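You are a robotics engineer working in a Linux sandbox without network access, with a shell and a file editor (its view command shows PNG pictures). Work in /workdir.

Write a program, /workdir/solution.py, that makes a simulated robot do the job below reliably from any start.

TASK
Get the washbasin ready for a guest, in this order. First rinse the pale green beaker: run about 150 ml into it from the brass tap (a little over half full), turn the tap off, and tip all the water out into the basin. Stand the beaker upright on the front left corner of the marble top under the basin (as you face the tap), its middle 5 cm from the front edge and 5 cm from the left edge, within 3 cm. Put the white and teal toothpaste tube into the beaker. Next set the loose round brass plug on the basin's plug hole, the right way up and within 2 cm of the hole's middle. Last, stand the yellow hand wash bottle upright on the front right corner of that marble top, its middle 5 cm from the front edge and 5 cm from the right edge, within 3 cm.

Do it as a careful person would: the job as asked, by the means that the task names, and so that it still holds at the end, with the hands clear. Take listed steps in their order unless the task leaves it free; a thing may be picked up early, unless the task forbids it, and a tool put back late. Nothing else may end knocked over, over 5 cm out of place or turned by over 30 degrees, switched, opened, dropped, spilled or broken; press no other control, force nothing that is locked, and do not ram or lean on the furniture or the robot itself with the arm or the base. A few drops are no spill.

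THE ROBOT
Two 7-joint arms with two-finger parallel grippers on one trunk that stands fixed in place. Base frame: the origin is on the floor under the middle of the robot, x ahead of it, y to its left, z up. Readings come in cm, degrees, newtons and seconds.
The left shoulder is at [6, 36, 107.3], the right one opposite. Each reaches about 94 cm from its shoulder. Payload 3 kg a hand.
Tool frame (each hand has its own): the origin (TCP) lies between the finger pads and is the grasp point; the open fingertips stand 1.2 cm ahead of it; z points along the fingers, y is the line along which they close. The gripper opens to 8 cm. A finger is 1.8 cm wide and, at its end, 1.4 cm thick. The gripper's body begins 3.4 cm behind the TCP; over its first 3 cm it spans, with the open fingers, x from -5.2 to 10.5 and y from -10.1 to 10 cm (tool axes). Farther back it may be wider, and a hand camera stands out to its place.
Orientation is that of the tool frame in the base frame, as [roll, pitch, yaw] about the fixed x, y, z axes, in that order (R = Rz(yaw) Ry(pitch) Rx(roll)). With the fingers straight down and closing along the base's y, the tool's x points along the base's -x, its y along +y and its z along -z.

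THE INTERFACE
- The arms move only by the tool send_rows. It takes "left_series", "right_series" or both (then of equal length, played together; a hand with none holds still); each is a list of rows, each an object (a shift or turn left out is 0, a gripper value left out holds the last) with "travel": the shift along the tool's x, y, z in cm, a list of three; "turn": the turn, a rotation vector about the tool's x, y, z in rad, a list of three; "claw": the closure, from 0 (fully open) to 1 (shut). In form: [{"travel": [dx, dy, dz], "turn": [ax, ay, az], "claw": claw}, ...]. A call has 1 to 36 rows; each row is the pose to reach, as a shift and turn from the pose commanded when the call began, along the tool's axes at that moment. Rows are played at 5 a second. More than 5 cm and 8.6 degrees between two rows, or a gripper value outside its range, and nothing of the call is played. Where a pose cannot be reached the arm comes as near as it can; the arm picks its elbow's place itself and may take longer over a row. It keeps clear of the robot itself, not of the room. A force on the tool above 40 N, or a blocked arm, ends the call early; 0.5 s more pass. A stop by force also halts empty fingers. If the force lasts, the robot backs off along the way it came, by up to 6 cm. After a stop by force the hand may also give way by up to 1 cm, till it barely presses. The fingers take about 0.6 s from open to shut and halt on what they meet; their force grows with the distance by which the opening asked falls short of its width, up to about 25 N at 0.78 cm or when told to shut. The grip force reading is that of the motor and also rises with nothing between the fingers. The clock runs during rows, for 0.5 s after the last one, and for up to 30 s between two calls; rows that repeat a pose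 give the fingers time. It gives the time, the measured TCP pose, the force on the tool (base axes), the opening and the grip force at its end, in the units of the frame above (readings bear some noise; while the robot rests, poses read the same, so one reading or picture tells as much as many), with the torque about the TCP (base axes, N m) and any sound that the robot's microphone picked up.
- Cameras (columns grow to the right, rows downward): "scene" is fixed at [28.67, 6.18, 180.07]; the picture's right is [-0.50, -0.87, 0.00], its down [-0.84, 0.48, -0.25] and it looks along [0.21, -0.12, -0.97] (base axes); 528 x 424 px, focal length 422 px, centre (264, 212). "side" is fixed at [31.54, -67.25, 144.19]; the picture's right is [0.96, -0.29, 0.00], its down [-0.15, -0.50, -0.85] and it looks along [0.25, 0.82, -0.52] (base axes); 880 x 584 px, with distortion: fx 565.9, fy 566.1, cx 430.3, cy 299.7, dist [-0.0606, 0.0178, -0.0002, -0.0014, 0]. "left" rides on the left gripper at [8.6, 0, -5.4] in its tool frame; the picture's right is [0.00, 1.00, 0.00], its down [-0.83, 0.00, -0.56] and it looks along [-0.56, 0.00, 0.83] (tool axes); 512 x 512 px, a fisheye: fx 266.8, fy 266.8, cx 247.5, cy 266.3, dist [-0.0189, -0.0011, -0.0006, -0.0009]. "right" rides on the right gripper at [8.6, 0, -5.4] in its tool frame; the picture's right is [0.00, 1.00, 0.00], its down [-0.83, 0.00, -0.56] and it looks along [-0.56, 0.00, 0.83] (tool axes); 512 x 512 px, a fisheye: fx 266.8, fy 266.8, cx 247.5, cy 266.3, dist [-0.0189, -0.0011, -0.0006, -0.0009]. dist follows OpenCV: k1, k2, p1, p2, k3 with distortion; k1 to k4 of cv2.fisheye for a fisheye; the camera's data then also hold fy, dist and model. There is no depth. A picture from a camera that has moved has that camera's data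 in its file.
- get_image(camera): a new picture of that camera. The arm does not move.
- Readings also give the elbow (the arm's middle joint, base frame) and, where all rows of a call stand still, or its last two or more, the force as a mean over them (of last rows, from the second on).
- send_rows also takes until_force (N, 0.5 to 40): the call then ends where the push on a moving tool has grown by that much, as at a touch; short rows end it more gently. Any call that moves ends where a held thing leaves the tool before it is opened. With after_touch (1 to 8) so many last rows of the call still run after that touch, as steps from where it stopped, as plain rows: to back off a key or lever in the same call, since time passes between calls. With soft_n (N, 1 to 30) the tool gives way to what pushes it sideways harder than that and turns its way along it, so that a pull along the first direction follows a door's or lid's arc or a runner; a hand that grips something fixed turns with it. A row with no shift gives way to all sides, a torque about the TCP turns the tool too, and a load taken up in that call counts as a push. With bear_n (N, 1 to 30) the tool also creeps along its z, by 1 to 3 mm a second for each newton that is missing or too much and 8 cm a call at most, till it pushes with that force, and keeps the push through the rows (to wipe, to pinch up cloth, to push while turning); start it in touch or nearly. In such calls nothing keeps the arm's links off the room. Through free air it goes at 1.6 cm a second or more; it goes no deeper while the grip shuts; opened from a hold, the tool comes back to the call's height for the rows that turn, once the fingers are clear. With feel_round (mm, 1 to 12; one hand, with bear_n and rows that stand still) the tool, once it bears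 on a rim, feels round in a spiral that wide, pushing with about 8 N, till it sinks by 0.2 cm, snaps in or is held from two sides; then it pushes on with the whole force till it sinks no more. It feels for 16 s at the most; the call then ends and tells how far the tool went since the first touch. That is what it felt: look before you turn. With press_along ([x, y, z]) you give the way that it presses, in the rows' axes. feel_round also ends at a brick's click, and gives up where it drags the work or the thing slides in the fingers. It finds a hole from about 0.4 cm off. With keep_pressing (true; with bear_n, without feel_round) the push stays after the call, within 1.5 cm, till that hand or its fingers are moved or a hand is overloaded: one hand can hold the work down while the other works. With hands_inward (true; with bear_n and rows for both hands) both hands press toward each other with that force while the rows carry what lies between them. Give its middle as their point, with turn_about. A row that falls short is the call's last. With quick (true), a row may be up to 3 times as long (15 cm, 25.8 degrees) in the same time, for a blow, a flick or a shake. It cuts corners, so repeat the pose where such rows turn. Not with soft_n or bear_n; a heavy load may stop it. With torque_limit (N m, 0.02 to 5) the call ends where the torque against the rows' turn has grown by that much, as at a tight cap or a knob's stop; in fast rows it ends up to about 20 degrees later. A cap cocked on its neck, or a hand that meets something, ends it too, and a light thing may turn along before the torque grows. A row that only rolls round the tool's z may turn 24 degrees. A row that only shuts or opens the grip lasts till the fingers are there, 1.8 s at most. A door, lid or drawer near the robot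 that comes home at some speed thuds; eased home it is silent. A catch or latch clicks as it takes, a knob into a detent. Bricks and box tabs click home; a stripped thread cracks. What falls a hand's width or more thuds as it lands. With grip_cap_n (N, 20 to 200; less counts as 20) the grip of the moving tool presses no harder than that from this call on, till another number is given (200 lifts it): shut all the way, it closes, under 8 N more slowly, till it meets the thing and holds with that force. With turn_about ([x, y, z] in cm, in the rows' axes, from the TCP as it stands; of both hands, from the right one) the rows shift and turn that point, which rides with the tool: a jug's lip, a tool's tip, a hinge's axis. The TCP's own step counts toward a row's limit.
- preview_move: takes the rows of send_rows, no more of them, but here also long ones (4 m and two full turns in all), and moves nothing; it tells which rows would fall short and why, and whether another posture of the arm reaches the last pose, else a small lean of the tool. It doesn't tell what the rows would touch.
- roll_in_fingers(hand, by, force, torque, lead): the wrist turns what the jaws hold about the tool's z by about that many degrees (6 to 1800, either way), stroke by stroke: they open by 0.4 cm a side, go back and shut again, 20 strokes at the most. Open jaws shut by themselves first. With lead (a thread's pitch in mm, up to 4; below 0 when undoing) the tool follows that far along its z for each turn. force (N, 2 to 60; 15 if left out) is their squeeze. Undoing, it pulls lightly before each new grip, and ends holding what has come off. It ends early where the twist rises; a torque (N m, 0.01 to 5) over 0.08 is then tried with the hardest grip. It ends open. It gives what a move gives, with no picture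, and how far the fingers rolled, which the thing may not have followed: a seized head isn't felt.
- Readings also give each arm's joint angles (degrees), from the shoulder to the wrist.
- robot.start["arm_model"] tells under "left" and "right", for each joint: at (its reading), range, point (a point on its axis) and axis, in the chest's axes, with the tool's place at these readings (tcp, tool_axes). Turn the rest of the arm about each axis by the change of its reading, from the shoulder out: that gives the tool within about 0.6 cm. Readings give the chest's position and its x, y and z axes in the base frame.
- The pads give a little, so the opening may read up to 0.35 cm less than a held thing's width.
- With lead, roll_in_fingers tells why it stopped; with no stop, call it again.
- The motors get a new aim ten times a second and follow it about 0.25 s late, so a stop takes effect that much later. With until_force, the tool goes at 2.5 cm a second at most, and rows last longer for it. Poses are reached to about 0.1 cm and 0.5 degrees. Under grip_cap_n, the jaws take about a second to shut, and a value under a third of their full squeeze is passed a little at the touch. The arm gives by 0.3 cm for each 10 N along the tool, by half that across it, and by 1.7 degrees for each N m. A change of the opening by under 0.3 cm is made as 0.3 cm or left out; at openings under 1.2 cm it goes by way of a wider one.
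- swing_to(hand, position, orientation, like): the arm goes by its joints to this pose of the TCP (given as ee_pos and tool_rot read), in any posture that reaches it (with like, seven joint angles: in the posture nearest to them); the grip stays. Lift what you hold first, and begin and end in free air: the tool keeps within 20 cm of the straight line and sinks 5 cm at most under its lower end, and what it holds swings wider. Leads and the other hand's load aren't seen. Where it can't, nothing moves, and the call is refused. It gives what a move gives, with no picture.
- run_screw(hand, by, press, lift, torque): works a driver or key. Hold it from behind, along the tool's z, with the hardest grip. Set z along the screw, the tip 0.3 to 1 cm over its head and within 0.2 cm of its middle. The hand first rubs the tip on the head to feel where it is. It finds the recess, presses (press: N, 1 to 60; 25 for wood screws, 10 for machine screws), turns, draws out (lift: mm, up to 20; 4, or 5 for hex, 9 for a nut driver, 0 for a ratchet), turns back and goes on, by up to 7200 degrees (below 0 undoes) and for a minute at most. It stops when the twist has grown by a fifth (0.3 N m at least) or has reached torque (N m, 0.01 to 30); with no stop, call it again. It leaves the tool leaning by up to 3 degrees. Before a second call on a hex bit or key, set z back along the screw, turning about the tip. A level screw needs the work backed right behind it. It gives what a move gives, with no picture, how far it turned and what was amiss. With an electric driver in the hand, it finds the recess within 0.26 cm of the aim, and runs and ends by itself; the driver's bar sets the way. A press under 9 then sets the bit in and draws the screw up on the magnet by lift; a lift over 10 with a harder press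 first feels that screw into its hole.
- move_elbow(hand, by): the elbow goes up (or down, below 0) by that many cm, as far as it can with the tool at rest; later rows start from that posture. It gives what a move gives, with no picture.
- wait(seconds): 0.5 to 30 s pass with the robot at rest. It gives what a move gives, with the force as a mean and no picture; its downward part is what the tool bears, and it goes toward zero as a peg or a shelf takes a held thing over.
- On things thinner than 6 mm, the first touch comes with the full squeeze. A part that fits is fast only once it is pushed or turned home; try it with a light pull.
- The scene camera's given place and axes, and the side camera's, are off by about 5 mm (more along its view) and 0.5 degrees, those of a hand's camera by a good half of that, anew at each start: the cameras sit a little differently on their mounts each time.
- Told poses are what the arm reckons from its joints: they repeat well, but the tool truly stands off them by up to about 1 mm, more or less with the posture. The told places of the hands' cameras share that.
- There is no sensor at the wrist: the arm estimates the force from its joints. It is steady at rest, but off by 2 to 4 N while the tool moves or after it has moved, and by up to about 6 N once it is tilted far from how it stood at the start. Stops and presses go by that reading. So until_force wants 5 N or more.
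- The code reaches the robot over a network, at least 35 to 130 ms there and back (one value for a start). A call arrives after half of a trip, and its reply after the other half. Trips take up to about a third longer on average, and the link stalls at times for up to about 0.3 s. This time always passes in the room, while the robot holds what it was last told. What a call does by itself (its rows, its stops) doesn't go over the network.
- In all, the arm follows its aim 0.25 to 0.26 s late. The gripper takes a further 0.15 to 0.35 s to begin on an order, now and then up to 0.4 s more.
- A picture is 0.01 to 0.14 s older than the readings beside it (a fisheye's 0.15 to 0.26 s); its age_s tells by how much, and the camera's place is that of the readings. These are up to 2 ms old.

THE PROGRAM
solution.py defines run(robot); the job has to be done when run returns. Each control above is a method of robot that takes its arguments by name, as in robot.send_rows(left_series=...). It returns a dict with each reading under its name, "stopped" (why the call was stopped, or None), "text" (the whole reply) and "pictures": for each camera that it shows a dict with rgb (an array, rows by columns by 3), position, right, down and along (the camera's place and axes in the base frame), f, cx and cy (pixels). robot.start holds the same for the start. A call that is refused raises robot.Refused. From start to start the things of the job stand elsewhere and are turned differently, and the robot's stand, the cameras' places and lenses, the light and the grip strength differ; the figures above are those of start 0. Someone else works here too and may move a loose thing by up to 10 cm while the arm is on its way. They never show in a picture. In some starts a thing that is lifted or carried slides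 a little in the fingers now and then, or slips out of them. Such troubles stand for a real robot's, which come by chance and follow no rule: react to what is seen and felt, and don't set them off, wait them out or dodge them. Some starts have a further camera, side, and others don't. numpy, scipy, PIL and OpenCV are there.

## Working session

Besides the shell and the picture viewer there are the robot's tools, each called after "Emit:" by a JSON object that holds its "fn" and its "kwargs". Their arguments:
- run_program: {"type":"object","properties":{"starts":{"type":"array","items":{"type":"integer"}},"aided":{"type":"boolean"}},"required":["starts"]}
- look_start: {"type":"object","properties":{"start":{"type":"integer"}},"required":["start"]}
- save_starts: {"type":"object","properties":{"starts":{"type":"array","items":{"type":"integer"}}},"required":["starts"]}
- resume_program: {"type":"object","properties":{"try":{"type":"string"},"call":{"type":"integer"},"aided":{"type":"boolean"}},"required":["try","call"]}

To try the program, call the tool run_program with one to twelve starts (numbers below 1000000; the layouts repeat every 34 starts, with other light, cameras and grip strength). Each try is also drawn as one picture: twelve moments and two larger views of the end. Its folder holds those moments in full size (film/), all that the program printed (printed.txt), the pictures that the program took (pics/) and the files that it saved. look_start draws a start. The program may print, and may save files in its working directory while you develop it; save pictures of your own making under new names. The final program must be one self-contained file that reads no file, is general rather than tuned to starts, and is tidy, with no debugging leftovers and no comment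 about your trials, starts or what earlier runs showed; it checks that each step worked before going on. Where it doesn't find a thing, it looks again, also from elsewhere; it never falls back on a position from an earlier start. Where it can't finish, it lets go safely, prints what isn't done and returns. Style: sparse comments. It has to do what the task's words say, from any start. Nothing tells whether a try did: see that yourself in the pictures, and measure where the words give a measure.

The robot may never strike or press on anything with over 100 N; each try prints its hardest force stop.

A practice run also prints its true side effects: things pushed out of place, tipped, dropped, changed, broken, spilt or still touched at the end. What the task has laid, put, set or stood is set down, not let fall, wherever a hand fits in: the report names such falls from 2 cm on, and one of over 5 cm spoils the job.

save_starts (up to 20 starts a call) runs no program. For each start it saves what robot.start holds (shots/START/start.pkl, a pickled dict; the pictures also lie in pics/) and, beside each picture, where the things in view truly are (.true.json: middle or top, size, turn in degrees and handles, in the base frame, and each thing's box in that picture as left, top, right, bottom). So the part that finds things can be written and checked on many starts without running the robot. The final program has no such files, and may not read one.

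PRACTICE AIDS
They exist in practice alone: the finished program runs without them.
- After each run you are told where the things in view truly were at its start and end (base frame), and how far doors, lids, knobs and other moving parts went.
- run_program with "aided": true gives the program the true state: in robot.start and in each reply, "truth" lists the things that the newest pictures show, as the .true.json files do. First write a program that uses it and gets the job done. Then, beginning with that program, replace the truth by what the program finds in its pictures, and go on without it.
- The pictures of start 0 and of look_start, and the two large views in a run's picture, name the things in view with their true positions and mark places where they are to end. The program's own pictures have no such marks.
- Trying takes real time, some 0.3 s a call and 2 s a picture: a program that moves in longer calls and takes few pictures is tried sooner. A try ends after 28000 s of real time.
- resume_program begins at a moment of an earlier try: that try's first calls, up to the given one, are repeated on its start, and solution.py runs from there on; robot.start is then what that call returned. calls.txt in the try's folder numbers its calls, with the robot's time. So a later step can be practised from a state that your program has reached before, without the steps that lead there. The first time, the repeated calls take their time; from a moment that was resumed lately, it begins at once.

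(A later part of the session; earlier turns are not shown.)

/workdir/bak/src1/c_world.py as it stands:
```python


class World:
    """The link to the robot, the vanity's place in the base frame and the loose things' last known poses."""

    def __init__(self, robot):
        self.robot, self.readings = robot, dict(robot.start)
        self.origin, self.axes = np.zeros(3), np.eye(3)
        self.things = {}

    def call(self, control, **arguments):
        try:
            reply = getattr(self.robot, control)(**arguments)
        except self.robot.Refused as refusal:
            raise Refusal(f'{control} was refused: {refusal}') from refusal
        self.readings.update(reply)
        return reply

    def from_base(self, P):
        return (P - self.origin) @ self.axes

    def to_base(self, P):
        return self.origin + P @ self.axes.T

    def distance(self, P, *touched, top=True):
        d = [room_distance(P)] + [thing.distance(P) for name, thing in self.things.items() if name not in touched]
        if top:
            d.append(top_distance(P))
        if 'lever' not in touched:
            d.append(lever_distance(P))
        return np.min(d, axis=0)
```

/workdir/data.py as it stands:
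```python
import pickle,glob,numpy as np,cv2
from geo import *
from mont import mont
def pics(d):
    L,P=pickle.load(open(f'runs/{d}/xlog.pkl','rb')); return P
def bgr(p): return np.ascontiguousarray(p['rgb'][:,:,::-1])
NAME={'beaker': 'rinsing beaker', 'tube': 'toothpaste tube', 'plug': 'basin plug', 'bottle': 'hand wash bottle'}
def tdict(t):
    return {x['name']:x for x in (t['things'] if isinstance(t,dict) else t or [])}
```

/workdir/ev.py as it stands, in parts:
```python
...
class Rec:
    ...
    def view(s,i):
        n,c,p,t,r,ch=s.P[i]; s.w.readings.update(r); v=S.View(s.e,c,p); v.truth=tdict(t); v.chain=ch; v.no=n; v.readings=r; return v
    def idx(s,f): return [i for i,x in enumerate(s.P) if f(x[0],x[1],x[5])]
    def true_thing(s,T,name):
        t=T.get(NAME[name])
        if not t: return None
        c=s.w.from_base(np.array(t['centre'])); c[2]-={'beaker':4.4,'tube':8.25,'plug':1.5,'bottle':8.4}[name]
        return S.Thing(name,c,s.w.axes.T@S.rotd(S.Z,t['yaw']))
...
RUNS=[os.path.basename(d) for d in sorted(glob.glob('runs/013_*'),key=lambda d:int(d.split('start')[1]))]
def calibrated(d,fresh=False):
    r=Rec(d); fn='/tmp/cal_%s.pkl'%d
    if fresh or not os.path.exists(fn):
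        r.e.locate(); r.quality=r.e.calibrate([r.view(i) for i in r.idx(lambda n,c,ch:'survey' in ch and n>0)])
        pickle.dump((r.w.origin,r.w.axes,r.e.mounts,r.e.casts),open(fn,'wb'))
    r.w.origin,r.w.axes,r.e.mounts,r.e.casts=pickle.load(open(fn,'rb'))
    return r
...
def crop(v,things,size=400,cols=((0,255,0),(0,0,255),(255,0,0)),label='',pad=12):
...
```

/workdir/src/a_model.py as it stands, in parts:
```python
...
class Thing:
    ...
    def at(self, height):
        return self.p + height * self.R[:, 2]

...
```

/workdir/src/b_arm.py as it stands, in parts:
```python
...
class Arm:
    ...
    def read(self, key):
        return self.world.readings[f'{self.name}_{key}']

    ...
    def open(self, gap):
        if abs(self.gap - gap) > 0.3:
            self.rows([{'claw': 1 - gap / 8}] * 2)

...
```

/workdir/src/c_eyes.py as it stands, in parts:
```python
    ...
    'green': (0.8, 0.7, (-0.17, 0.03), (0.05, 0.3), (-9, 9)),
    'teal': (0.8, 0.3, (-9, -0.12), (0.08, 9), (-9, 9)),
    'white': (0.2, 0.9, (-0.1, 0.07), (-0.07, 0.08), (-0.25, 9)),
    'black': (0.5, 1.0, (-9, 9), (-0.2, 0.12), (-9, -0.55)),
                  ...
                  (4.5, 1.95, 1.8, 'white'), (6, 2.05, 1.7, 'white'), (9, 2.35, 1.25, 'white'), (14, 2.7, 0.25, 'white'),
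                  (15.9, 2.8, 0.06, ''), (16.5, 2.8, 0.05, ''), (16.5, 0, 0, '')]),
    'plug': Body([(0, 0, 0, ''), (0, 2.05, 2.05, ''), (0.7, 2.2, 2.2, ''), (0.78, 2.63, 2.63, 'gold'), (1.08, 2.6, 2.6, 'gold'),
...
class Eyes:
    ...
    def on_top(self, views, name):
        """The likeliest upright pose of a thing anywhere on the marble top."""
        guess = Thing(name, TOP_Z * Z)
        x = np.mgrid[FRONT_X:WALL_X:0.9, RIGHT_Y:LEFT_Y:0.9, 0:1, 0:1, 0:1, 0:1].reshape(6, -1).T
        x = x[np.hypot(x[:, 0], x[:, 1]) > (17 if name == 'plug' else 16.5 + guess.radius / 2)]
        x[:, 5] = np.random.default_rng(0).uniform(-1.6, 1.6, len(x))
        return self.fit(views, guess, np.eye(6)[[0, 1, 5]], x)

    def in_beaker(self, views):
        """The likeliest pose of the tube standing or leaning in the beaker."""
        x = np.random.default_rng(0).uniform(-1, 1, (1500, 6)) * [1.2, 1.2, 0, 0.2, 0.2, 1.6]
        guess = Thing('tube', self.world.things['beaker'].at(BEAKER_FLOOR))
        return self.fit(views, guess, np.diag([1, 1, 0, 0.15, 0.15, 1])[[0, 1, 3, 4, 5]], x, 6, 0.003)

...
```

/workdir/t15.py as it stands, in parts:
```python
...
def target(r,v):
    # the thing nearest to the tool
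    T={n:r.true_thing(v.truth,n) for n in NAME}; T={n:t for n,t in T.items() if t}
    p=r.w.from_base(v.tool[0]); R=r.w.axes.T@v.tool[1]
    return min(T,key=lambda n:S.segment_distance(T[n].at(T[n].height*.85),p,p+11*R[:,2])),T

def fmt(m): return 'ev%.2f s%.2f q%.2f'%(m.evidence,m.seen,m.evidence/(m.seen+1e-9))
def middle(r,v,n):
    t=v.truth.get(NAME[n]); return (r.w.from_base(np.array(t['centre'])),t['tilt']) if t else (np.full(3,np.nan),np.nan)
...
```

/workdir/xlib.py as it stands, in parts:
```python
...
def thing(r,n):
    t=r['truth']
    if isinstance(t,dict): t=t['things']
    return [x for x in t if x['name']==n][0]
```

```bash
cd /workdir && cat ev.py pv.py t15.py mock.py dbg.py src/x_aided.py; ls runs; ls runs/014_start118 runs/014_start118/pics | head -100
```

```text
# offline replay of recorded pictures through the perception
import sys,os,importlib.util,time,pickle,glob
os.environ['OMP_NUM_THREADS']='1'; os.environ['OPENBLAS_NUM_THREADS']='1'
import numpy as np,cv2
cv2.setNumThreads(1)
from data import *
np.set_printoptions(precision=2,suppress=True,linewidth=200)
src=''.join(open('src/'+f).read() for f in ('a_model.py','b_arm.py','c_world.py',os.environ.get('EYES','c_eyes.py'),'d_task.py','e_job.py'))
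fn='/tmp/ev_solution_%d.py'%os.getpid(); open(fn,'w').write(src)
spec=importlib.util.spec_from_file_location('S',fn); S=importlib.util.module_from_spec(spec); sys.modules['S']=S; spec.loader.exec_module(S)
class Rob:
    class Refused(Exception): pass
class Rec:
    "a recorded run"
    def __init__(s,d):
        s.name=d; s.P=pics(d); s.n=int(d.split('start')[1])
        rob=Rob(); rob.start=dict(s.P[0][4]); rob.start['pictures']={c:p for n,c,p,t,r,ch in s.P if n==0}
        s.job=S.Job(rob); s.w=s.job.world; s.e=s.job.eyes
        st,T,o,y=load(s.n%34); s.o=o; s.yaw=np.degrees(y); s.Rv=S.rot(S.Z,y); s.T0=T
    def true_frame(s): s.w.origin=s.o.copy(); s.w.axes=s.Rv.copy()
    def view(s,i):
        n,c,p,t,r,ch=s.P[i]; s.w.readings.update(r); v=S.View(s.e,c,p); v.truth=tdict(t); v.chain=ch; v.no=n; v.readings=r; return v
    def idx(s,f): return [i for i,x in enumerate(s.P) if f(x[0],x[1],x[5])]
    def true_thing(s,T,name):
        t=T.get(NAME[name])
        if not t: return None
        c=s.w.from_base(np.array(t['centre'])); c[2]-={'beaker':4.4,'tube':8.25,'plug':1.5,'bottle':8.4}[name]
        return S.Thing(name,c,s.w.axes.T@S.rotd(S.Z,t['yaw']))
    def frame_error(s): return np.r_[(s.w.origin-s.o)[:2],S.wrap(S.bearing(s.w.axes[:,0])-s.yaw)]
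def overlay(v,edges,scale=2,col=(0,0,255),im=None):
    if im is None:
        im=bgr(v.lens).copy(); im[v.free==0]//=2; im=cv2.resize(im,None,fx=scale,fy=scale,interpolation=cv2.INTER_CUBIC)
    for u in v.project(np.asarray(edges).reshape(-1,2,3).mean(1)):
        if np.abs(u).max()<3000: cv2.circle(im,tuple(int(x) for x in ((u+.5)*scale-.5)*16),14,col,-1,cv2.LINE_AA,4)
    return im
RUNS=[os.path.basename(d) for d in sorted(glob.glob('runs/013_*'),key=lambda d:int(d.split('start')[1]))]
def calibrated(d,fresh=False):
    r=Rec(d); fn='/tmp/cal_%s.pkl'%d
    if fresh or not os.path.exists(fn):
        r.e.locate(); r.quality=r.e.calibrate([r.view(i) for i in r.idx(lambda n,c,ch:'survey' in ch and n>0)])
        pickle.dump((r.w.origin,r.w.axes,r.e.mounts,r.e.casts),open(fn,'wb'))
    r.w.origin,r.w.axes,r.e.mounts,r.e.casts=pickle.load(open(fn,'rb'))
    return r
def outline(v,t):
    b=S.BODIES[t.name]; return t.p+b.edges[b.outline(b.facing(((v.eye-t.p)@t.R)[None]))[1]]@t.R.T
def crop(v,things,size=400,cols=((0,255,0),(0,0,255),(255,0,0)),label='',pad=12):
    "zoom on the first thing; green = first, red = second"
    uv=v.project(outline(v,things[0]).reshape(-1,3)); c=(uv.min(0)+uv.max(0))/2; half=(uv.max(0)-uv.min(0)).max()/2+pad; k=size/2/half
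    M=np.array([[k,0,size/2-k*c[0]],[0,k,size/2-k*c[1]]]); im=cv2.warpAffine(bgr(v.lens),M,(size,size),flags=cv2.INTER_CUBIC)
    for t,col in zip(things,cols):
        for u in v.project(outline(v,t).mean(1)): 
            u=M[:,:2]@u+M[:,2]
            if np.abs(u).max()<3000: cv2.circle(im,tuple(int(x) for x in u*16),24,col,-1,cv2.LINE_AA,4)
    cv2.putText(im,label,(4,size-6),0,.5,(0,255,255),1); return im
import sys
from data import *
# pv.py run:i,j run:k ... [cols] [scale]
ims=[];lab=[]
args=[a for a in sys.argv[1:] if ':' in a]; rest=[a for a in sys.argv[1:] if ':' not in a]
for a in args:
    d,ii=a.split(':'); d=glob.glob('runs/%s'%d.replace('/','_start'))[0][5:]; P=pics(d)
    for i in ii.split(','): ims.append(bgr(P[int(i)][2])); lab.append('%s/%s %s'%(d[9:],i,P[int(i)][5][1:3]))
mont(ims,int(rest[0]) if rest else 3,'v/a.png',float(rest[1]) if len(rest)>1 else 1,lab)
from ev import *
def err(t,u):
    return np.r_[(t.p-u.p)[:2],(S.bearing(t.R[:,0])-S.bearing(u.R[:,0])+90)%180-90 if t.name=='tube' else 0]
ORDER=['beaker','tube','plug','bottle']
def target(r,v):
    # the thing nearest to the tool
    T={n:r.true_thing(v.truth,n) for n in NAME}; T={n:t for n,t in T.items() if t}
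    p=r.w.from_base(v.tool[0]); R=r.w.axes.T@v.tool[1]
    return min(T,key=lambda n:S.segment_distance(T[n].at(T[n].height*.85),p,p+11*R[:,2])),T

def fmt(m): return 'ev%.2f s%.2f q%.2f'%(m.evidence,m.seen,m.evidence/(m.seen+1e-9))
def middle(r,v,n):
    t=v.truth.get(NAME[n]); return (r.w.from_base(np.array(t['centre'])),t['tilt']) if t else (np.full(3,np.nan),np.nan)
HALF={'beaker':4.4,'tube':8.25,'plug':1.5,'bottle':8.4}
# kinematic mock of the robot to check planning offline
import sys,os,importlib.util,io,contextlib,time
os.environ['OMP_NUM_THREADS']='1'; os.environ['OPENBLAS_NUM_THREADS']='1'
from geo import load
import numpy as np
from scipy.spatial.transform import Rotation as Rot
os.system('./build.sh aided /tmp/mock_solution_%d.py'%os.getpid())
spec=importlib.util.spec_from_file_location('S','/tmp/mock_solution_%d.py'%os.getpid()); S=importlib.util.module_from_spec(spec); sys.modules['S']=S; spec.loader.exec_module(S)
CUR=[]
def _sl(t): CUR[-1].t+=t
S.time=type('T',(),dict(sleep=staticmethod(_sl)))
class Mock:
    mock=True
    class Refused(Exception): pass
    def __init__(s,n,edit=None):
        CUR.append(s); st,T,o,y=load(n); s.T=T; s.o=o; s.Rv=S.rot(S.Z,y)
        for k,v in (edit or {}).items():
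            t=T[S.TRUE_NAME[k]]; t['centre']=list(o+s.Rv@np.array([v[0],v[1],t['centre'][2]]))
            if len(v)>2: t['yaw']=v[2]+np.degrees(y)
        st['truth']=list(T.values()); s.start=st; s.t=0; s.w=0
        s.K={h:S.Kinematics(st['arm_model'][h],np.array(st['chest position'])) for h in('left','right')}
        s.q={h:np.radians(st[h+'_joint angles']) for h in s.K}; s.gap={h:8. for h in s.K}; s.held={}
        s.th={n:S.Thing(n,np.array(T[f]['centre'][:2]+[76.6]),S.rotd(S.Z,T[f]['yaw'])) for n,f in S.TRUE_NAME.items() if n!='lever'}
    def reply(s):
        s.t+=1; r=dict(stopped=None,text='',time_s=s.t)
        for h,k in s.K.items():
            p,R=k.pose(s.q[h]); r.update({h+'_ee_pos':p.tolist(),h+'_tool_rot':Rot.from_matrix(R).as_euler('xyz',degrees=True).tolist(),h+'_joint angles':np.degrees(s.q[h]).tolist(),h+'_finger_gap':s.gap[h],h+'_gripper_force':0,h+'_contact_force':[0,0,0],h+'_mean force':[0,0,-s.w]})
            if h in s.held: s.th[s.held[h].name]=s.held[h].carried_to(p,R)
        return r
    def wait(s,seconds):
        p=(s.K['left'].pose(s.q['left'])[0]-s.o)@s.Rv
        if s.gap['left']==1.15 and p[0]<15: s.w+=0.13; s.t+=0.0
        return s.reply()
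    def swing_to(s,hand,position,orientation,like): s.q[hand]=np.radians(like); return s.reply()
    def get_image(s,camera):
        r=s.reply(); r['pictures']={camera:None}
        r['truth']=[dict(name=S.TRUE_NAME[n],centre=t.at(t.height/2).tolist(),foot_top_z=[t.p[2]],yaw=S.bearing(t.R[:,0]),tilt=round(t.lean)) for n,t in s.th.items()]; return r
    def send_rows(s,**k):
        h='left' if 'left_series' in k else 'right'; rows=k[h+'_series']; K=s.K[h]; p,R=K.pose(s.q[h])
        assert len(rows)<=36
        tv=np.array([[0,0,0]]+[r.get('travel',[0,0,0]) for r in rows],float); tn=np.array([[0,0,0]]+[r.get('turn',[0,0,0]) for r in rows],float)
        assert np.linalg.norm(np.diff(tv,axis=0),axis=1).max()<5 and np.degrees(np.linalg.norm(np.diff(tn,axis=0),axis=1)).max()<8.6
        Q,ok=K.trace(s.q[h][None],(p+tv@R.T)[None],(R@Rot.from_rotvec(tn).as_matrix())[None]); s.q[h]=Q[0,-1]
        if K.slack(Q).min()<0: print('LIMIT')
        c=rows[-1].get('claw')
        if c is not None:
            s.gap[h]=8*(1-c); s.held.pop(h,None)
            if c==1:
                s.gap[h]=1.15
                for n,t in s.th.items():
                    if t.distance(p)<1 and (n!='beaker' or p[2]<t.p[2]+9): s.held[h]=t.seen_from(p,R); s.gap[h]=np.mean(S.HELD_GAP[n])
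        return s.reply()
def trial(n,edit=None,verbose=False):
    buf=io.StringIO(); t=time.time(); err=''
    with contextlib.redirect_stdout(sys.stdout if verbose else buf):
        try: S.run(Mock(n,edit))
        except S.Trouble as e: err='TROUBLE '+str(e)
    L=buf.getvalue().split('\n')
    pl=[l.split() for l in L if l.startswith('  plan')]
    print(n,edit or '','%.0fs'%(time.time()-t),'calls',sum(l.startswith('#') for l in L),' '.join(p[1][0]+(p[3] if p[1]!='failed' else '') for p in pl),err,[l for l in L if 'LIMIT' in l or 'Trouble' in l or 'not done' in l.lower()] or '',flush=True)
if __name__=='__main__':
    v='-v' in sys.argv
    for a in sys.argv[1:]:
        if a!='-v': trial(int(a),verbose=v)
from mock import *
def explain(arm,plan):
    q=plan.first; pose=plan.paths[0].poses[0] if np.abs(q-arm.q).max()>1e-6 else arm.pose
    print('total %.1f'%plan.cost, np.degrees(q).round().astype(int))
    for path in plan.paths:
        P,R=path.samples(pose); pose=path.poses[-1]
        Q,ok=arm.kin.trace(q[None],arm.world.to_base(P)[None],(arm.world.axes@R)[None]); Q=Q[0]; q=Q[-1]
        hand,r=arm.hand(P,R,path.gap); t=(path.target,path.load and path.load.name)
        sl=np.degrees(np.minimum(Q-arm.kin.limits[:,0],arm.kin.limits[:,1]-Q)).min(0)
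        print('  head %4.0f tilt %3.0f own %.1f pc %.1f around %.1f top %.1f | slack %.0f(j%d) q4 %.0f link %.1f robot %.1f elbow %.0f cc %.1f'%(S.bearing(S.pointing(R[-1])),np.degrees(np.arccos(-R[-1][2,2])),path.cost,arm.path_cost(path,P,R),(arm.world.distance(hand,*t,top=False)-r).min(),(S.top_distance(hand)-r).min(),sl.min(),sl.argmin()+1,np.degrees(Q[:,3].min()),arm.link_margin(Q).min(),arm.robot_margin(Q).min(),arm.kin.links(Q)[0][:,3:5,2].mean(-1).min()-107.3,arm.course_cost(Q[None])[0]),np.degrees(q).round().astype(int))
@contextlib.contextmanager
def quiet():
    with contextlib.redirect_stdout(io.StringIO()): yield
def setup(n,edit=None):
    with quiet():
        j=S.Job(Mock(n,edit)); j.survey(); j.park(j.left); j.park(j.right)
    return j
S.Arm.plan=S._plan0


TRUE_NAME = {'beaker': 'rinsing beaker', 'tube': 'toothpaste tube', 'plug': 'basin plug', 'bottle': 'hand wash bottle', 'lever': 'tap lever'}
class Eyes:
    def __init__(self, world, left, right): self.world, self.arms, self.T = world, (left, right), {}
    def take(self, truth):
        self.T = {t['name']: t for t in (truth['things'] if isinstance(truth, dict) else truth)}
    def true(self, n):
        t = self.T.get(TRUE_NAME[n])
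        if not t or (t.get('tilt') or 0) > 30 or t['centre'][2] < 70: return None
        c = self.world.from_base(np.array(t['centre'])); c[2] = t['foot_top_z'][0]
        if n == 'tube' and c[1] > 10: c = self.world.things['beaker'].at(0.5)
        return Thing(n, c, self.world.axes.T @ rotd(Z, t['yaw']))
    def locate(self):
        self.take(self.world.robot.start['truth'])
        self.world.origin = flat(np.array(self.T['basin']['centre'])); self.world.axes = rotd(Z, self.T['basin']['yaw'])
    def snap(self, camera):
        self.take(self.world.call('get_image', camera=camera)['truth']); return self.T
    def overview(self):
        return [self.snap(c) for c in ('scene', 'side') if c in self.world.robot.start['pictures']]
    def calibrate(self, views): pass
    def search(self, views):
        for self.T in views:
            for n in SHAPES:
                if n not in self.world.things and self.true(n): self.world.things[n] = self.true(n)
    def confirm(self, arm, name):
        self.snap(arm.name)
        t = self.T.get(TRUE_NAME[name], {})
        print('   true', name, self.world.from_base(np.array(t['centre'])).round(2) if t else None, t.get('tilt'))
        if t:
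            seen = self.true(name)
            if not seen:
                self.world.things.pop(name); raise Trouble(f'the {name} is not where it was')
            self.world.things[name] = seen
        return self.world.things[name]
    def lever(self, arm):
        self.snap(arm.name); return np.zeros(3)
    def in_hand(self, arm):
        self.snap(arm.name); h = arm.hold
        t = self.T.get(TRUE_NAME[h.name], {})
        if t:
            now = h.carried_to(*arm.pose); mid = now.at({'bottle': 8.4}.get(h.name, h.height / 2))
            d = (self.world.from_base(np.array(t['centre'])) - mid)
            print('SLID' if np.linalg.norm(d) > 0.5 or abs(t['tilt'] - now.lean) > 3 else '   held', h.name, d.round(1), t['tilt'], round(now.lean))
003_start0
004_start0
005_start0
006_start1
006_start12
006_start16
006_start18
006_start2
006_start23
006_start24
006_start26
006_start3
006_start33
006_start4
006_start5
007_start18
008_start18
009_start1
009_start12
009_start18
009_start2
009_start23
009_start24
009_start3
009_start30
009_start33
009_start4
010_start24
011_start18
012_start18
013_start16
013_start18
013_start23
013_start24
013_start25
013_start28
013_start31
013_start33
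013_start4
013_start5
013_start7
013_start9
014_start102
014_start118
014_start127
014_start128
runs/014_start118:
calls.txt
film
film.png
log.txt
pics
printed.txt
solution.py
xlog.pkl

runs/014_start118/pics:
000_left.json
000_left.png
000_right.json
000_right.png
000_scene.json
000_scene.png
000_side.json
000_side.png
006_scene.json
006_scene.png
007_side.json
007_side.png
012_right.json
012_right.png
018_right.json
018_right.png
029_left.json
029_left.png
042_right.json
042_right.png
044_right.json
044_right.png
048_right.json
048_right.png
052_right.json
052_right.png
058_right.json
058_right.png
090_right.json
090_right.png
093_right.json
093_right.png
097_right.json
097_right.png
102_right.json
102_right.png
106_right.json
106_right.png
114_left.json
114_left.png
156_right.json
156_right.png
161_right.json
161_right.png
168_right.json
168_right.png
174_right.json
174_right.png
176_right.json
176_right.png
180_right.json
180_right.png
184_right.json
184_right.png
189_right.json
189_right.png
196_right.json
196_right.png
201_scene.json
201_scene.png
202_side.json
202_side.png
```

```bash
cd /workdir && grep -v '^#' runs/014_start118/log.txt | grep -n -B3 -A3 'pic 2[78]' | cut -c1-220 | head -30; grep -v '^#' runs/014_start128/log.txt | grep -n -B2 -A12 'Trouble' | cut -c1-200 | head -40; python3 pv.py 014/118:28 014/128:23 2 1.5
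```

```text
57-  plan right cost 0.28 t 1.1 [(-1, 0, 0.0), (-1, 0, 0.0), (-46, 0, 0.0)]
58-   held tube [-14.5 -16.3  93.7] lean 0 err [0.  0.1 0. ] true tilt 0 0.0 ev0.22 s0.66 ev0.23 s0.68 pic 26
59-  plan right cost 0.18 t 0.6 [(-2, 0, 0.0), (-47, 0, 0.0)]
60:   held tube [-16.   17.8  88.1] lean 0 err [0.1 0.1 0.1] true tilt 0 0.0 ev0.24 s0.65 ev0.24 s0.68 pic 27
61-   any tube 1 ev0.22 s0.80 [-15.8   9.9  76.6] lean 0 err [ 0.2 -7.7 -0.5] true tilt 0
62:   last fit tube ev0.16 s0.45 [-14.7  16.6  77.1] lean 7 err [ 0.5 -0.5  0. ] true tilt 0 pic 28
63-OFF tube [-15.8   9.9  76.6] lean 0 err [ 0.2 -7.7 -0.5] true tilt 0
64-  plan failed right 0.0
65-  plan failed left 0.0
45-   any tube 1 ev0.19 s0.83 [-8.2 22.3 76.6] lean 0 err [ 8.   4.4 -0.5] true tilt 0
46-   last fit tube ev0.18 s0.45 [-16.2  17.7  77.1] lean 1 err [ 0.  -0.1  0. ] true tilt 0 pic 23
47:Trouble: the tube is not where it was
48-  plan right cost 0.45 t 0.5 [(0, 20, 0.1)]
49-   any tube 2 ev0.14 s0.39 [-15.4  18.2  77.1] lean 4 err [ 0.4 -0.   0. ] true tilt 0
50-  plan right cost 0.66 t 0.5 [(-60, 20, 0.1)]
51-   any tube 4 ev0.28 s0.84 [-16.   17.8  76.6] lean 0 err [ 0.1 -0.1 -0.5] true tilt 0
52-  plan left cost 1.24 t 0.6 [(-120, 0, 0.7)]
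53-   any tube 5 ev0.47 s1.66 [-16.1  17.9  76.6] lean 0 err [ 0.1 -0.  -0.5] true tilt 0
54-  plan right cost 5.21 t 2.1 [(42, 34, 0.0), (42, 34, 0.0), (42, 22, 1.2), (42, 22, 0.0)]
55-   any plug 1 ev0.55 s1.00 [ -6.6 -20.3  76.6] lean 0 err [ 0. -0.  0.] true tilt 0
56-   last fit plug ev0.55 s1.00 [ -6.6 -20.3  76.6] lean 0 err [ 0. -0.  0.] true tilt 0 pic 33
57-  plan right cost 4.20 t 1.2 [(42, 34, 0.0), (42, 34, 0.0), (42, 22, 1.2), (42, 22, 0.0)]
58-   any plug 1 ev0.57 s1.00 [ -6.5 -20.3  76.6] lean 0 err [ 0.1 -0.   0. ] true tilt 0
59-   last fit plug ev0.56 s1.00 [ -6.6 -20.3  76.6] lean 0 err [ 0.1 -0.   0. ] true tilt 0 pic 34
```

View /workdir/v/a.png

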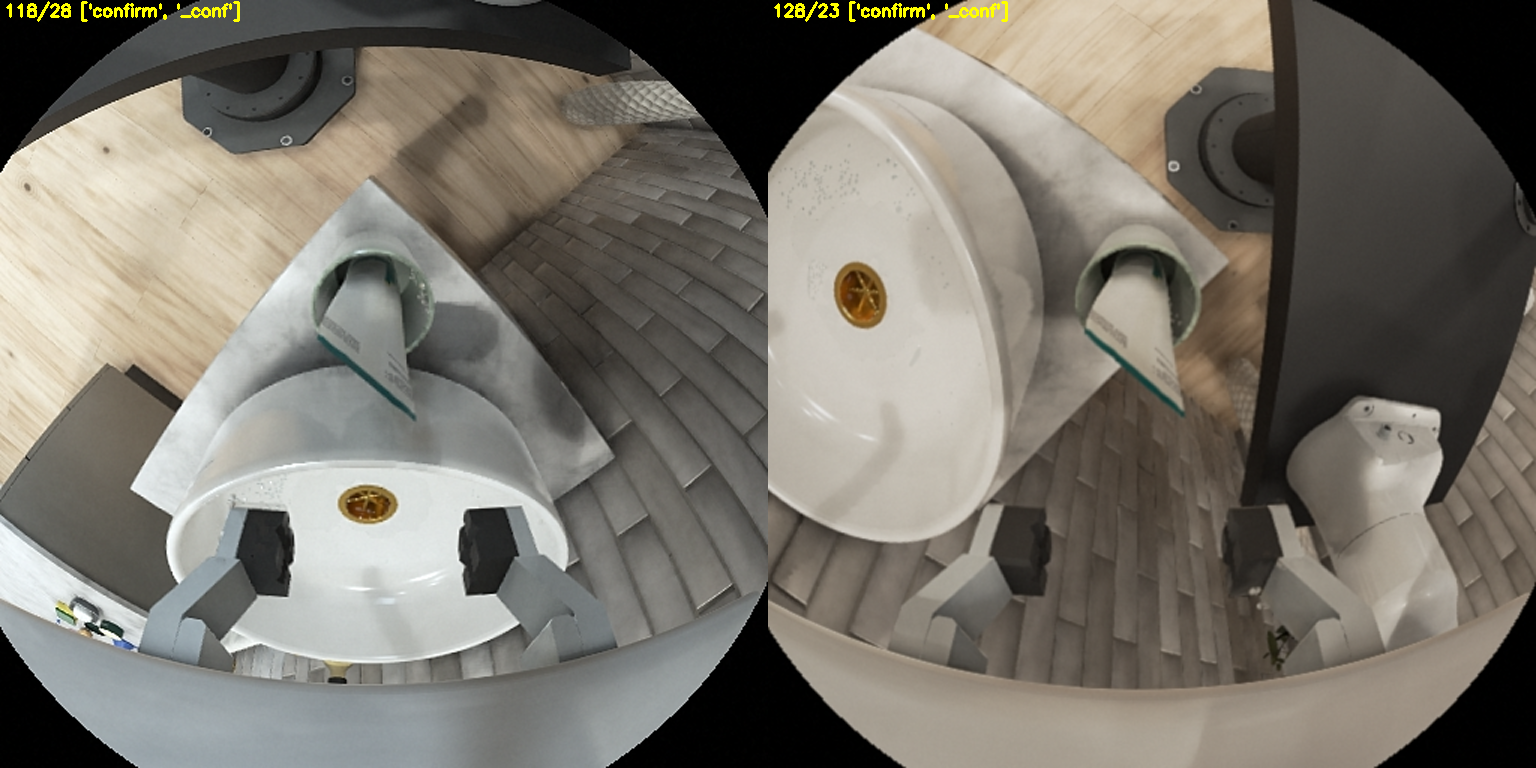

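```bash
cd /workdir && cat > t23.py <<'EOF'
from t15 import *
ims=[]
for d,i in (('014_start118',28),('014_start128',23)):
    r=calibrated(d); v=r.view(i)
    r.w.things['beaker']=r.true_thing(v.truth,'beaker')
    a=r.e.on_top([v],'tube'); b=r.e.in_beaker([v])
    print(fmt(a),a.thing.p,fmt(b),b.thing.p)
    ims.append(crop(v,[b.thing,a.thing],600,pad=60))
cv2.imwrite('v/a.png',np.hstack(ims))
EOF
python3 t23.py
```

```text
ev0.22 s0.63 q0.35 [-12.79   9.75  76.6 ] ev0.17 s0.45 q0.39 [-15.61  17.06  77.11]
ev0.18 s0.81 q0.22 [-8.26 22.74 76.6 ] ev0.18 s0.45 q0.41 [-15.96  18.18  77.1 ]
```

View /workdir/v/a.png

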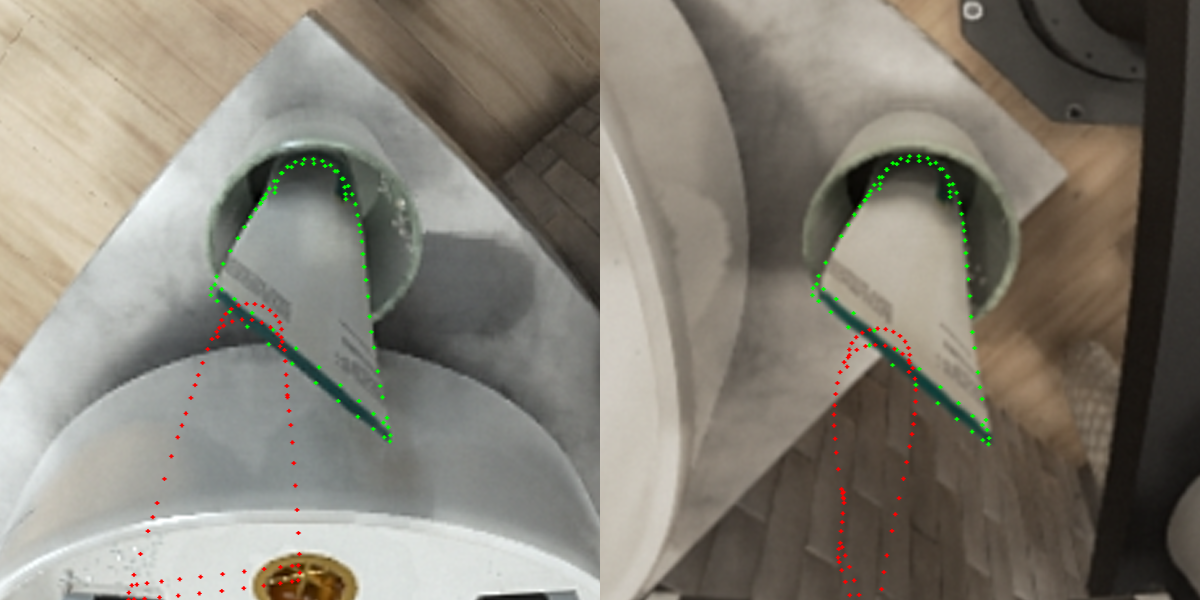

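```bash
cd /workdir && python3 - <<'EOF'
import re
s=open('src/c_eyes.py').read()
s=s.replace("""    'teal': (0.8, 0.3, (-9, -0.12), (0.08, 9), (-9, 9)),
""","""    'teal': (0.6, 0.3, (-9, -0.12), (0.08, 9), (-9, 9)),
    'seam': (0.6, 0.7, (-9, -0.12), (0.08, 9), (-9, 9)),
""")
s=s.replace("(15.9, 2.8, 0.06, ''), (16.5, 2.8, 0.05, '')","(15.9, 2.8, 0.06, 'seam'), (16.5, 2.8, 0.05, '')")
open('src/c_eyes.py','w').write(s)
s=open('ev.py').read()
s=s.replace("sorted(glob.glob('runs/013_*'),key","sorted(glob.glob('runs/01[34]_*'),key")
open('ev.py','w').write(s)
EOF
cat > t24.py <<'EOF'
from t15 import *
part=int(sys.argv[1])
for d in RUNS[part::2]:
    r=calibrated(d); out=[]
    for i in r.idx(lambda n,c,ch:c in('left','right') and 'confirm' in ch):
        v=r.view(i); n,T=target(r,v)
        if n!='tube': continue
        r.w.things.clear(); r.w.things.update({k:t for k,t in T.items() if k!='tube'})
        mid,tilt=middle(r,v,'tube'); inb='beaker' in T and np.linalg.norm((mid-T['beaker'].p)[:2])<3
        a=r.e.on_top([v],'tube'); b=r.e.in_beaker([v]) if 'beaker' in T else a
        t,f=(b,a) if inb else (a,b)
        out.append('%s%d ev%.2f/s%.2f e%.1f | f%.2f(%.0f)'%('B' if inb else 'T',i,t.evidence,t.seen,np.linalg.norm(t.thing.at(8.25)-mid),f.evidence,np.linalg.norm(f.thing.at(8.25)-mid)))
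    print(d[4:],'  '.join(out),flush=True)
EOF
(python3 t24.py 0 > /tmp/o0 2>&1 &  python3 t24.py 1 > /tmp/o1 2>&1; wait); cat /tmp/o0 /tmp/o1
```

```text
start4 T18 ev0.12/s0.53 e0.2 | f0.01(36)  T19 ev0.14/s0.56 e0.2 | f0.00(37)  B23 ev0.08/s0.37 e0.1 | f0.07(7)
start7 T18 ev0.15/s0.53 e0.2 | f0.01(36)  T19 ev0.15/s0.57 e0.3 | f0.00(37)  B23 ev0.08/s0.37 e0.0 | f0.07(5)
start16 
start23 T18 ev0.13/s0.54 e0.4 | f0.01(36)  T19 ev0.17/s0.56 e0.2 | f0.00(37)  B23 ev0.09/s0.36 e0.2 | f0.08(5)
start25 T23 ev0.12/s0.53 e0.1 | f0.01(37)  T24 ev0.16/s0.56 e0.2 | f0.00(37)  B28 ev0.07/s0.45 e0.2 | f0.08(5)
start31 T18 ev0.15/s0.66 e2.2 | f0.00(37)  T19 ev0.17/s0.60 e0.2 | f0.00(37)  B23 ev0.09/s0.37 e0.6 | f0.07(6)
start102 T18 ev0.15/s0.53 e0.2 | f0.02(37)  T19 ev0.15/s0.55 e0.3 | f0.00(37)  B23 ev0.30/s0.63 e0.6 | f0.31(1)
start127 T18 ev0.01/s0.05 e21.8 | f0.00(37)  T19 ev0.07/s0.62 e2.1 | f0.00(37)  B23 ev0.30/s0.63 e0.5 | f0.31(0)
start5 T18 ev0.19/s0.61 e0.2 | f0.00(37)  T19 ev0.20/s0.61 e0.2 | f0.00(37)  B23 ev0.12/s0.37 e0.4 | f0.12(1)
start9 T18 ev0.17/s0.88 e0.6 | f0.00(37)  T19 ev0.18/s0.61 e0.2 | f0.00(37)  B23 ev0.11/s0.37 e0.4 | f0.17(44)
start18 T18 ev0.14/s0.63 e2.2 | f0.00(37)  T19 ev0.17/s0.62 e0.7 | f0.00(37)  B23 ev0.09/s0.36 e0.2 | f0.08(5)
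start24 T23 ev0.05/s0.23 e35.7 | f0.03(37)  T24 ev0.18/s0.56 e0.1 | f0.01(38)  B28 ev0.10/s0.36 e0.2 | f0.05(41)
start28 T18 ev0.13/s0.53 e0.2 | f0.02(36)  T19 ev0.17/s0.56 e0.2 | f0.00(37)  B23 ev0.09/s0.47 e0.2 | f0.09(5)
start33 T18 ev0.11/s0.60 e2.2 | f0.00(37)  T19 ev0.16/s0.55 e0.3 | f0.00(37)  B23 ev0.08/s0.36 e0.2 | f0.07(38)
start118 T23 ev0.14/s0.53 e0.1 | f0.00(37)  T24 ev0.18/s0.55 e0.1 | f0.00(37)  B28 ev0.29/s0.62 e0.7 | f0.32(1)
start128 T18 ev0.04/s0.68 e9.8 | f0.04(38)  T19 ev0.02/s0.08 e33.1 | f0.00(38)  B23 ev0.31/s0.62 e0.7 | f0.31(1)
```

```bash
cd /workdir && grep -v '^#' runs/014_start127/log.txt | grep 'tube' | cut -c1-200 | head; grep -v '^#' runs/014_start128/log.txt | grep 'tube' | cut -c1-200 | head -8; python3 pv.py 014/127:18,19 014/128:18,19 013/31:18,19 3 1
```

```text
   any tube 5 ev1.25 s3.25 [-16.5 -19.4  76.6] lean 0 err [ 0.  -0.1  0. ] true tilt 0
   any tube 1 ev0.18 s0.66 [-16.7 -19.4  76.6] lean 0 err [-0.2 -0.1  0. ] true tilt 0
   last fit tube ev0.18 s0.65 [-16.6 -19.4  76.6] lean 0 err [-0.  -0.1  0. ] true tilt 0 pic 18
   any tube 1 ev0.21 s0.71 [-17.  -19.5  76.6] lean 0 err [-0.5 -0.2  0. ] true tilt 0
   last fit tube ev0.22 s0.69 [-16.6 -19.4  76.6] lean 0 err [-0. -0.  0.] true tilt 0 pic 19
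   held tube [-16.6 -19.4  76.3] lean 0 err [-0.1 -0.1 -0.3] true tilt 0 0.3 ev0.19 s0.69 ev0.25 s0.71 pic 20
   held tube [-14.5 -16.2  93.7] lean 0 err [-0.1 -0.1 -0.3] true tilt 0 0.0 ev0.23 s0.69 ev0.27 s0.69 pic 21
   held tube [-16.   17.7  88.1] lean 0 err [-0.1 -0.1 -0.3] true tilt 0 0.0 ev0.23 s0.69 ev0.25 s0.68 pic 22
   any tube 1 ev0.17 s0.44 [-16.9  18.6  77.1] lean 5 err [-0.3  0.2  0. ] true tilt 0
   last fit tube ev0.17 s0.44 [-16.9  18.6  77.1] lean 5 err [-0.3  0.2  0. ] true tilt 0 pic 23
   any tube 5 ev0.89 s3.01 [-15.8 -20.   76.6] lean 0 err [ 0.2 -0.1  0. ] true tilt 0
   any tube 1 ev0.14 s0.65 [-15.9 -19.6  76.6] lean 0 err [0.1 0.3 0. ] true tilt 0
   last fit tube ev0.15 s0.64 [-16.  -19.8  76.6] lean 0 err [-0.  0.  0.] true tilt 0 pic 18
   any tube 1 ev0.18 s0.67 [-16.  -20.   76.6] lean 0 err [ 0.  -0.1  0. ] true tilt 0
   last fit tube ev0.19 s0.66 [-16.  -20.   76.6] lean 0 err [-0.  -0.1  0. ] true tilt 0 pic 19
   held tube [-16.  -20.   76.6] lean 0 err [-0.  -0.1 -0.1] true tilt 0 0.0 ev0.19 s0.66 ev0.22 s0.65 pic 20
   held tube [-14.5 -16.3  93.7] lean 0 err [-0.  -0.2  0. ] true tilt 0 0.0 ev0.18 s0.67 ev0.23 s0.66 pic 21
   held tube [-16.1  17.9  88.1] lean 0 err [ 0.1 -0.   0. ] true tilt 0 0.0 ev0.21 s0.65 ev0.26 s0.68 pic 22
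```

View /workdir/v/a.png

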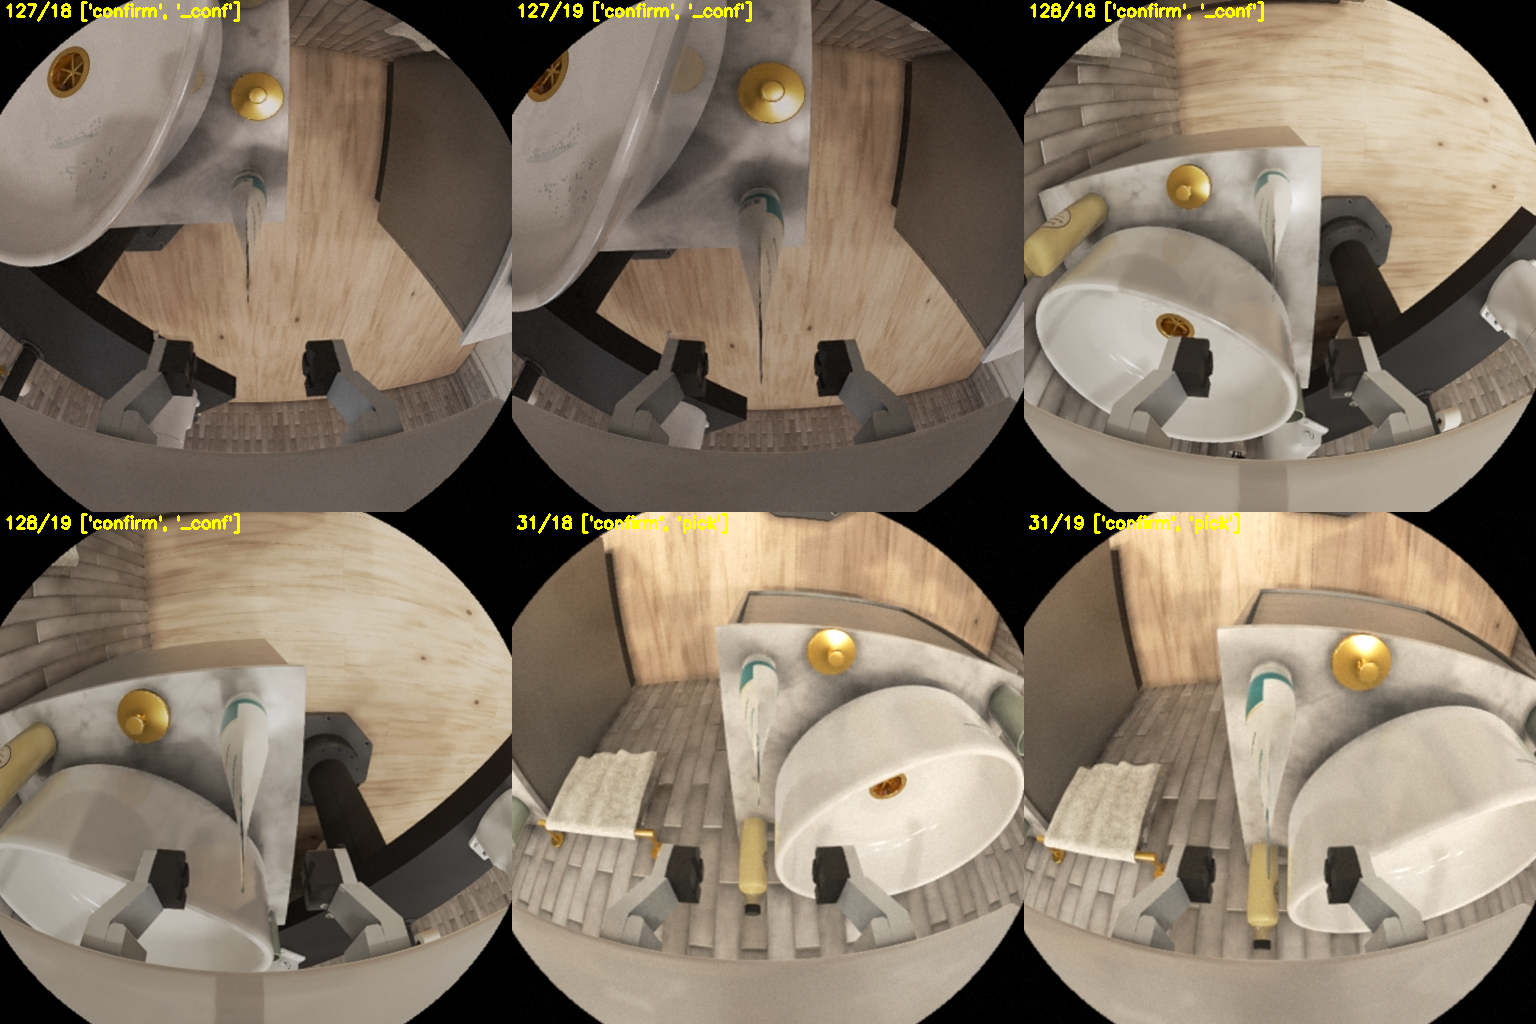

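```bash
cd /workdir && grep -n -B14 -A6 'fell short' runs/014_start118/log.txt | cut -c1-230 | head -40
```

```text
57-#44 109.0 open<set_down<move_along_top r [-15.3  16.7  83.7] q [ 57  40   9  98 -38  39  92] F [-0.5, 1.1, 1.4] gap 8.0 0.1    
58-#45 111.5 set_down<move_along_top<rinse r [-15.3  16.7  89.4] q [ 56  34  11  99 -35  43  89] F [0.6, -0.1, -1.2] gap 8.0 0.0    
59-#46 113.1 set_down<move_along_top<rinse r [-15.4  16.7  95.7] q [ 55  29  12  98 -32  49  85] F [1.5, -0.1, 0.3] gap 8.0 0.0    
60-   any beaker 1 ev0.47 s0.91 [-15.2  16.6  76.6] lean 0 err [-0.  0.  0.] true tilt 0
61-   last fit beaker ev0.47 s0.91 [-15.2  16.6  76.6] lean 0 err [-0.  0.  0.] true tilt 0 pic 13
62-  plan right cost 11.22 t 10.3 [(163, 72, 1.5), (163, 72, 0.0), (178, 72, 1.1), (163, 72, 0.2), (163, 72, 0.0), (163, 72, 0.0)]
63-#48 124.8 hop<<genexpr><<genexpr> r [-17.9  15.7  95.2] q [ 50  27  20 103 -47  55  65] F [0.5, 1.7, 2.0] gap 8.0 0.1 dq 0.8   
64-#49 126.0 hop<<genexpr><<genexpr> r [-19.4  14.9  96.1] q [ 45  26  28 107 -63  61  46] F [-0.8, -1.7, 1.2] gap 8.0 0.1 dq 1.0   
65-#50 127.0 hop<hop<hop r [-20.2  14.5  94.5] q [ 44  27  30 109 -69  62  38] F [0.2, 0.5, 1.7] gap 8.0 0.1 dq 0.7   
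66-#51 130.1 hop<hop<hop r [-20.8  14.   93.2] q [  10   63   80  111 -105   99   32] F [0.9, -0.6, 3.1] gap 8.0 0.0    
67-#52 131.3 hop<hop<hop r [-20.8  14.   93.2] q [  10   63   80  111 -105   99   32] F [1.0, -0.5, 2.8] gap 8.0 0.0    
68-#53 132.3 hop<hop<hop r [-20.8  14.   93.2] q [  10   63   80  111 -105   99   32] F [1.0, -0.5, 2.8] gap 8.0 0.0    
69-#54 133.4 hop<hop<hop r [-20.8  14.   93.2] q [  10   63   80  111 -105   99   32] F [1.0, -0.4, 2.8] gap 8.0 0.1    
70-#55 134.4 hop<hop<hop r [-20.8  14.   93.2] q [  10   63   80  111 -105   99   32] F [1.0, -0.4, 2.8] gap 8.0 0.0    
71:Trouble: the right arm stopped: fell short
72-#56 135.6 hop<<genexpr><<genexpr> r [-23.4  12.3  90.9] q [ 10  58  75 114 -98  97  29] F [1.0, 0.2, 2.6] gap 8.0 0.1 dq 0.5   
73-#57 137.0 hop<<genexpr><<genexpr> r [-29.1  -7.1  92.5] q [  9  33  54 118 -73  95  22] F [-0.1, 0.7, 4.5] gap 8.0 0.1 dq 1.8   
74-#58 138.4 hop<<genexpr><<genexpr> r [-39.1 -21.8 101.4] q [  6  11  37 122 -49  96  15] F [-1.3, 2.4, 2.5] gap 8.0 0.1 dq 1.0   
75-#59 139.9 hop<<genexpr><<genexpr> r [-50.1 -27.6 111.4] q [  3 -12  19 126 -24  96   8] F [0.0, 1.3, -0.2] gap 8.0 0.0 dq 0.3   
76-#60 141.3 hop<<genexpr><<genexpr> r [-58.5 -27.2 121. ] q [  0 -35   0 130   0  95   0] F [1.1, 1.1, 0.2] gap 8.0 0.1 dq 0.3   
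77-  plan right cost 11.63 t 9.5 [(163, 72, 1.5), (163, 72, 0.0), (178, 72, 1.1), (163, 72, 0.2), (163, 72, 0.0), (163, 72, 0.0)]
```

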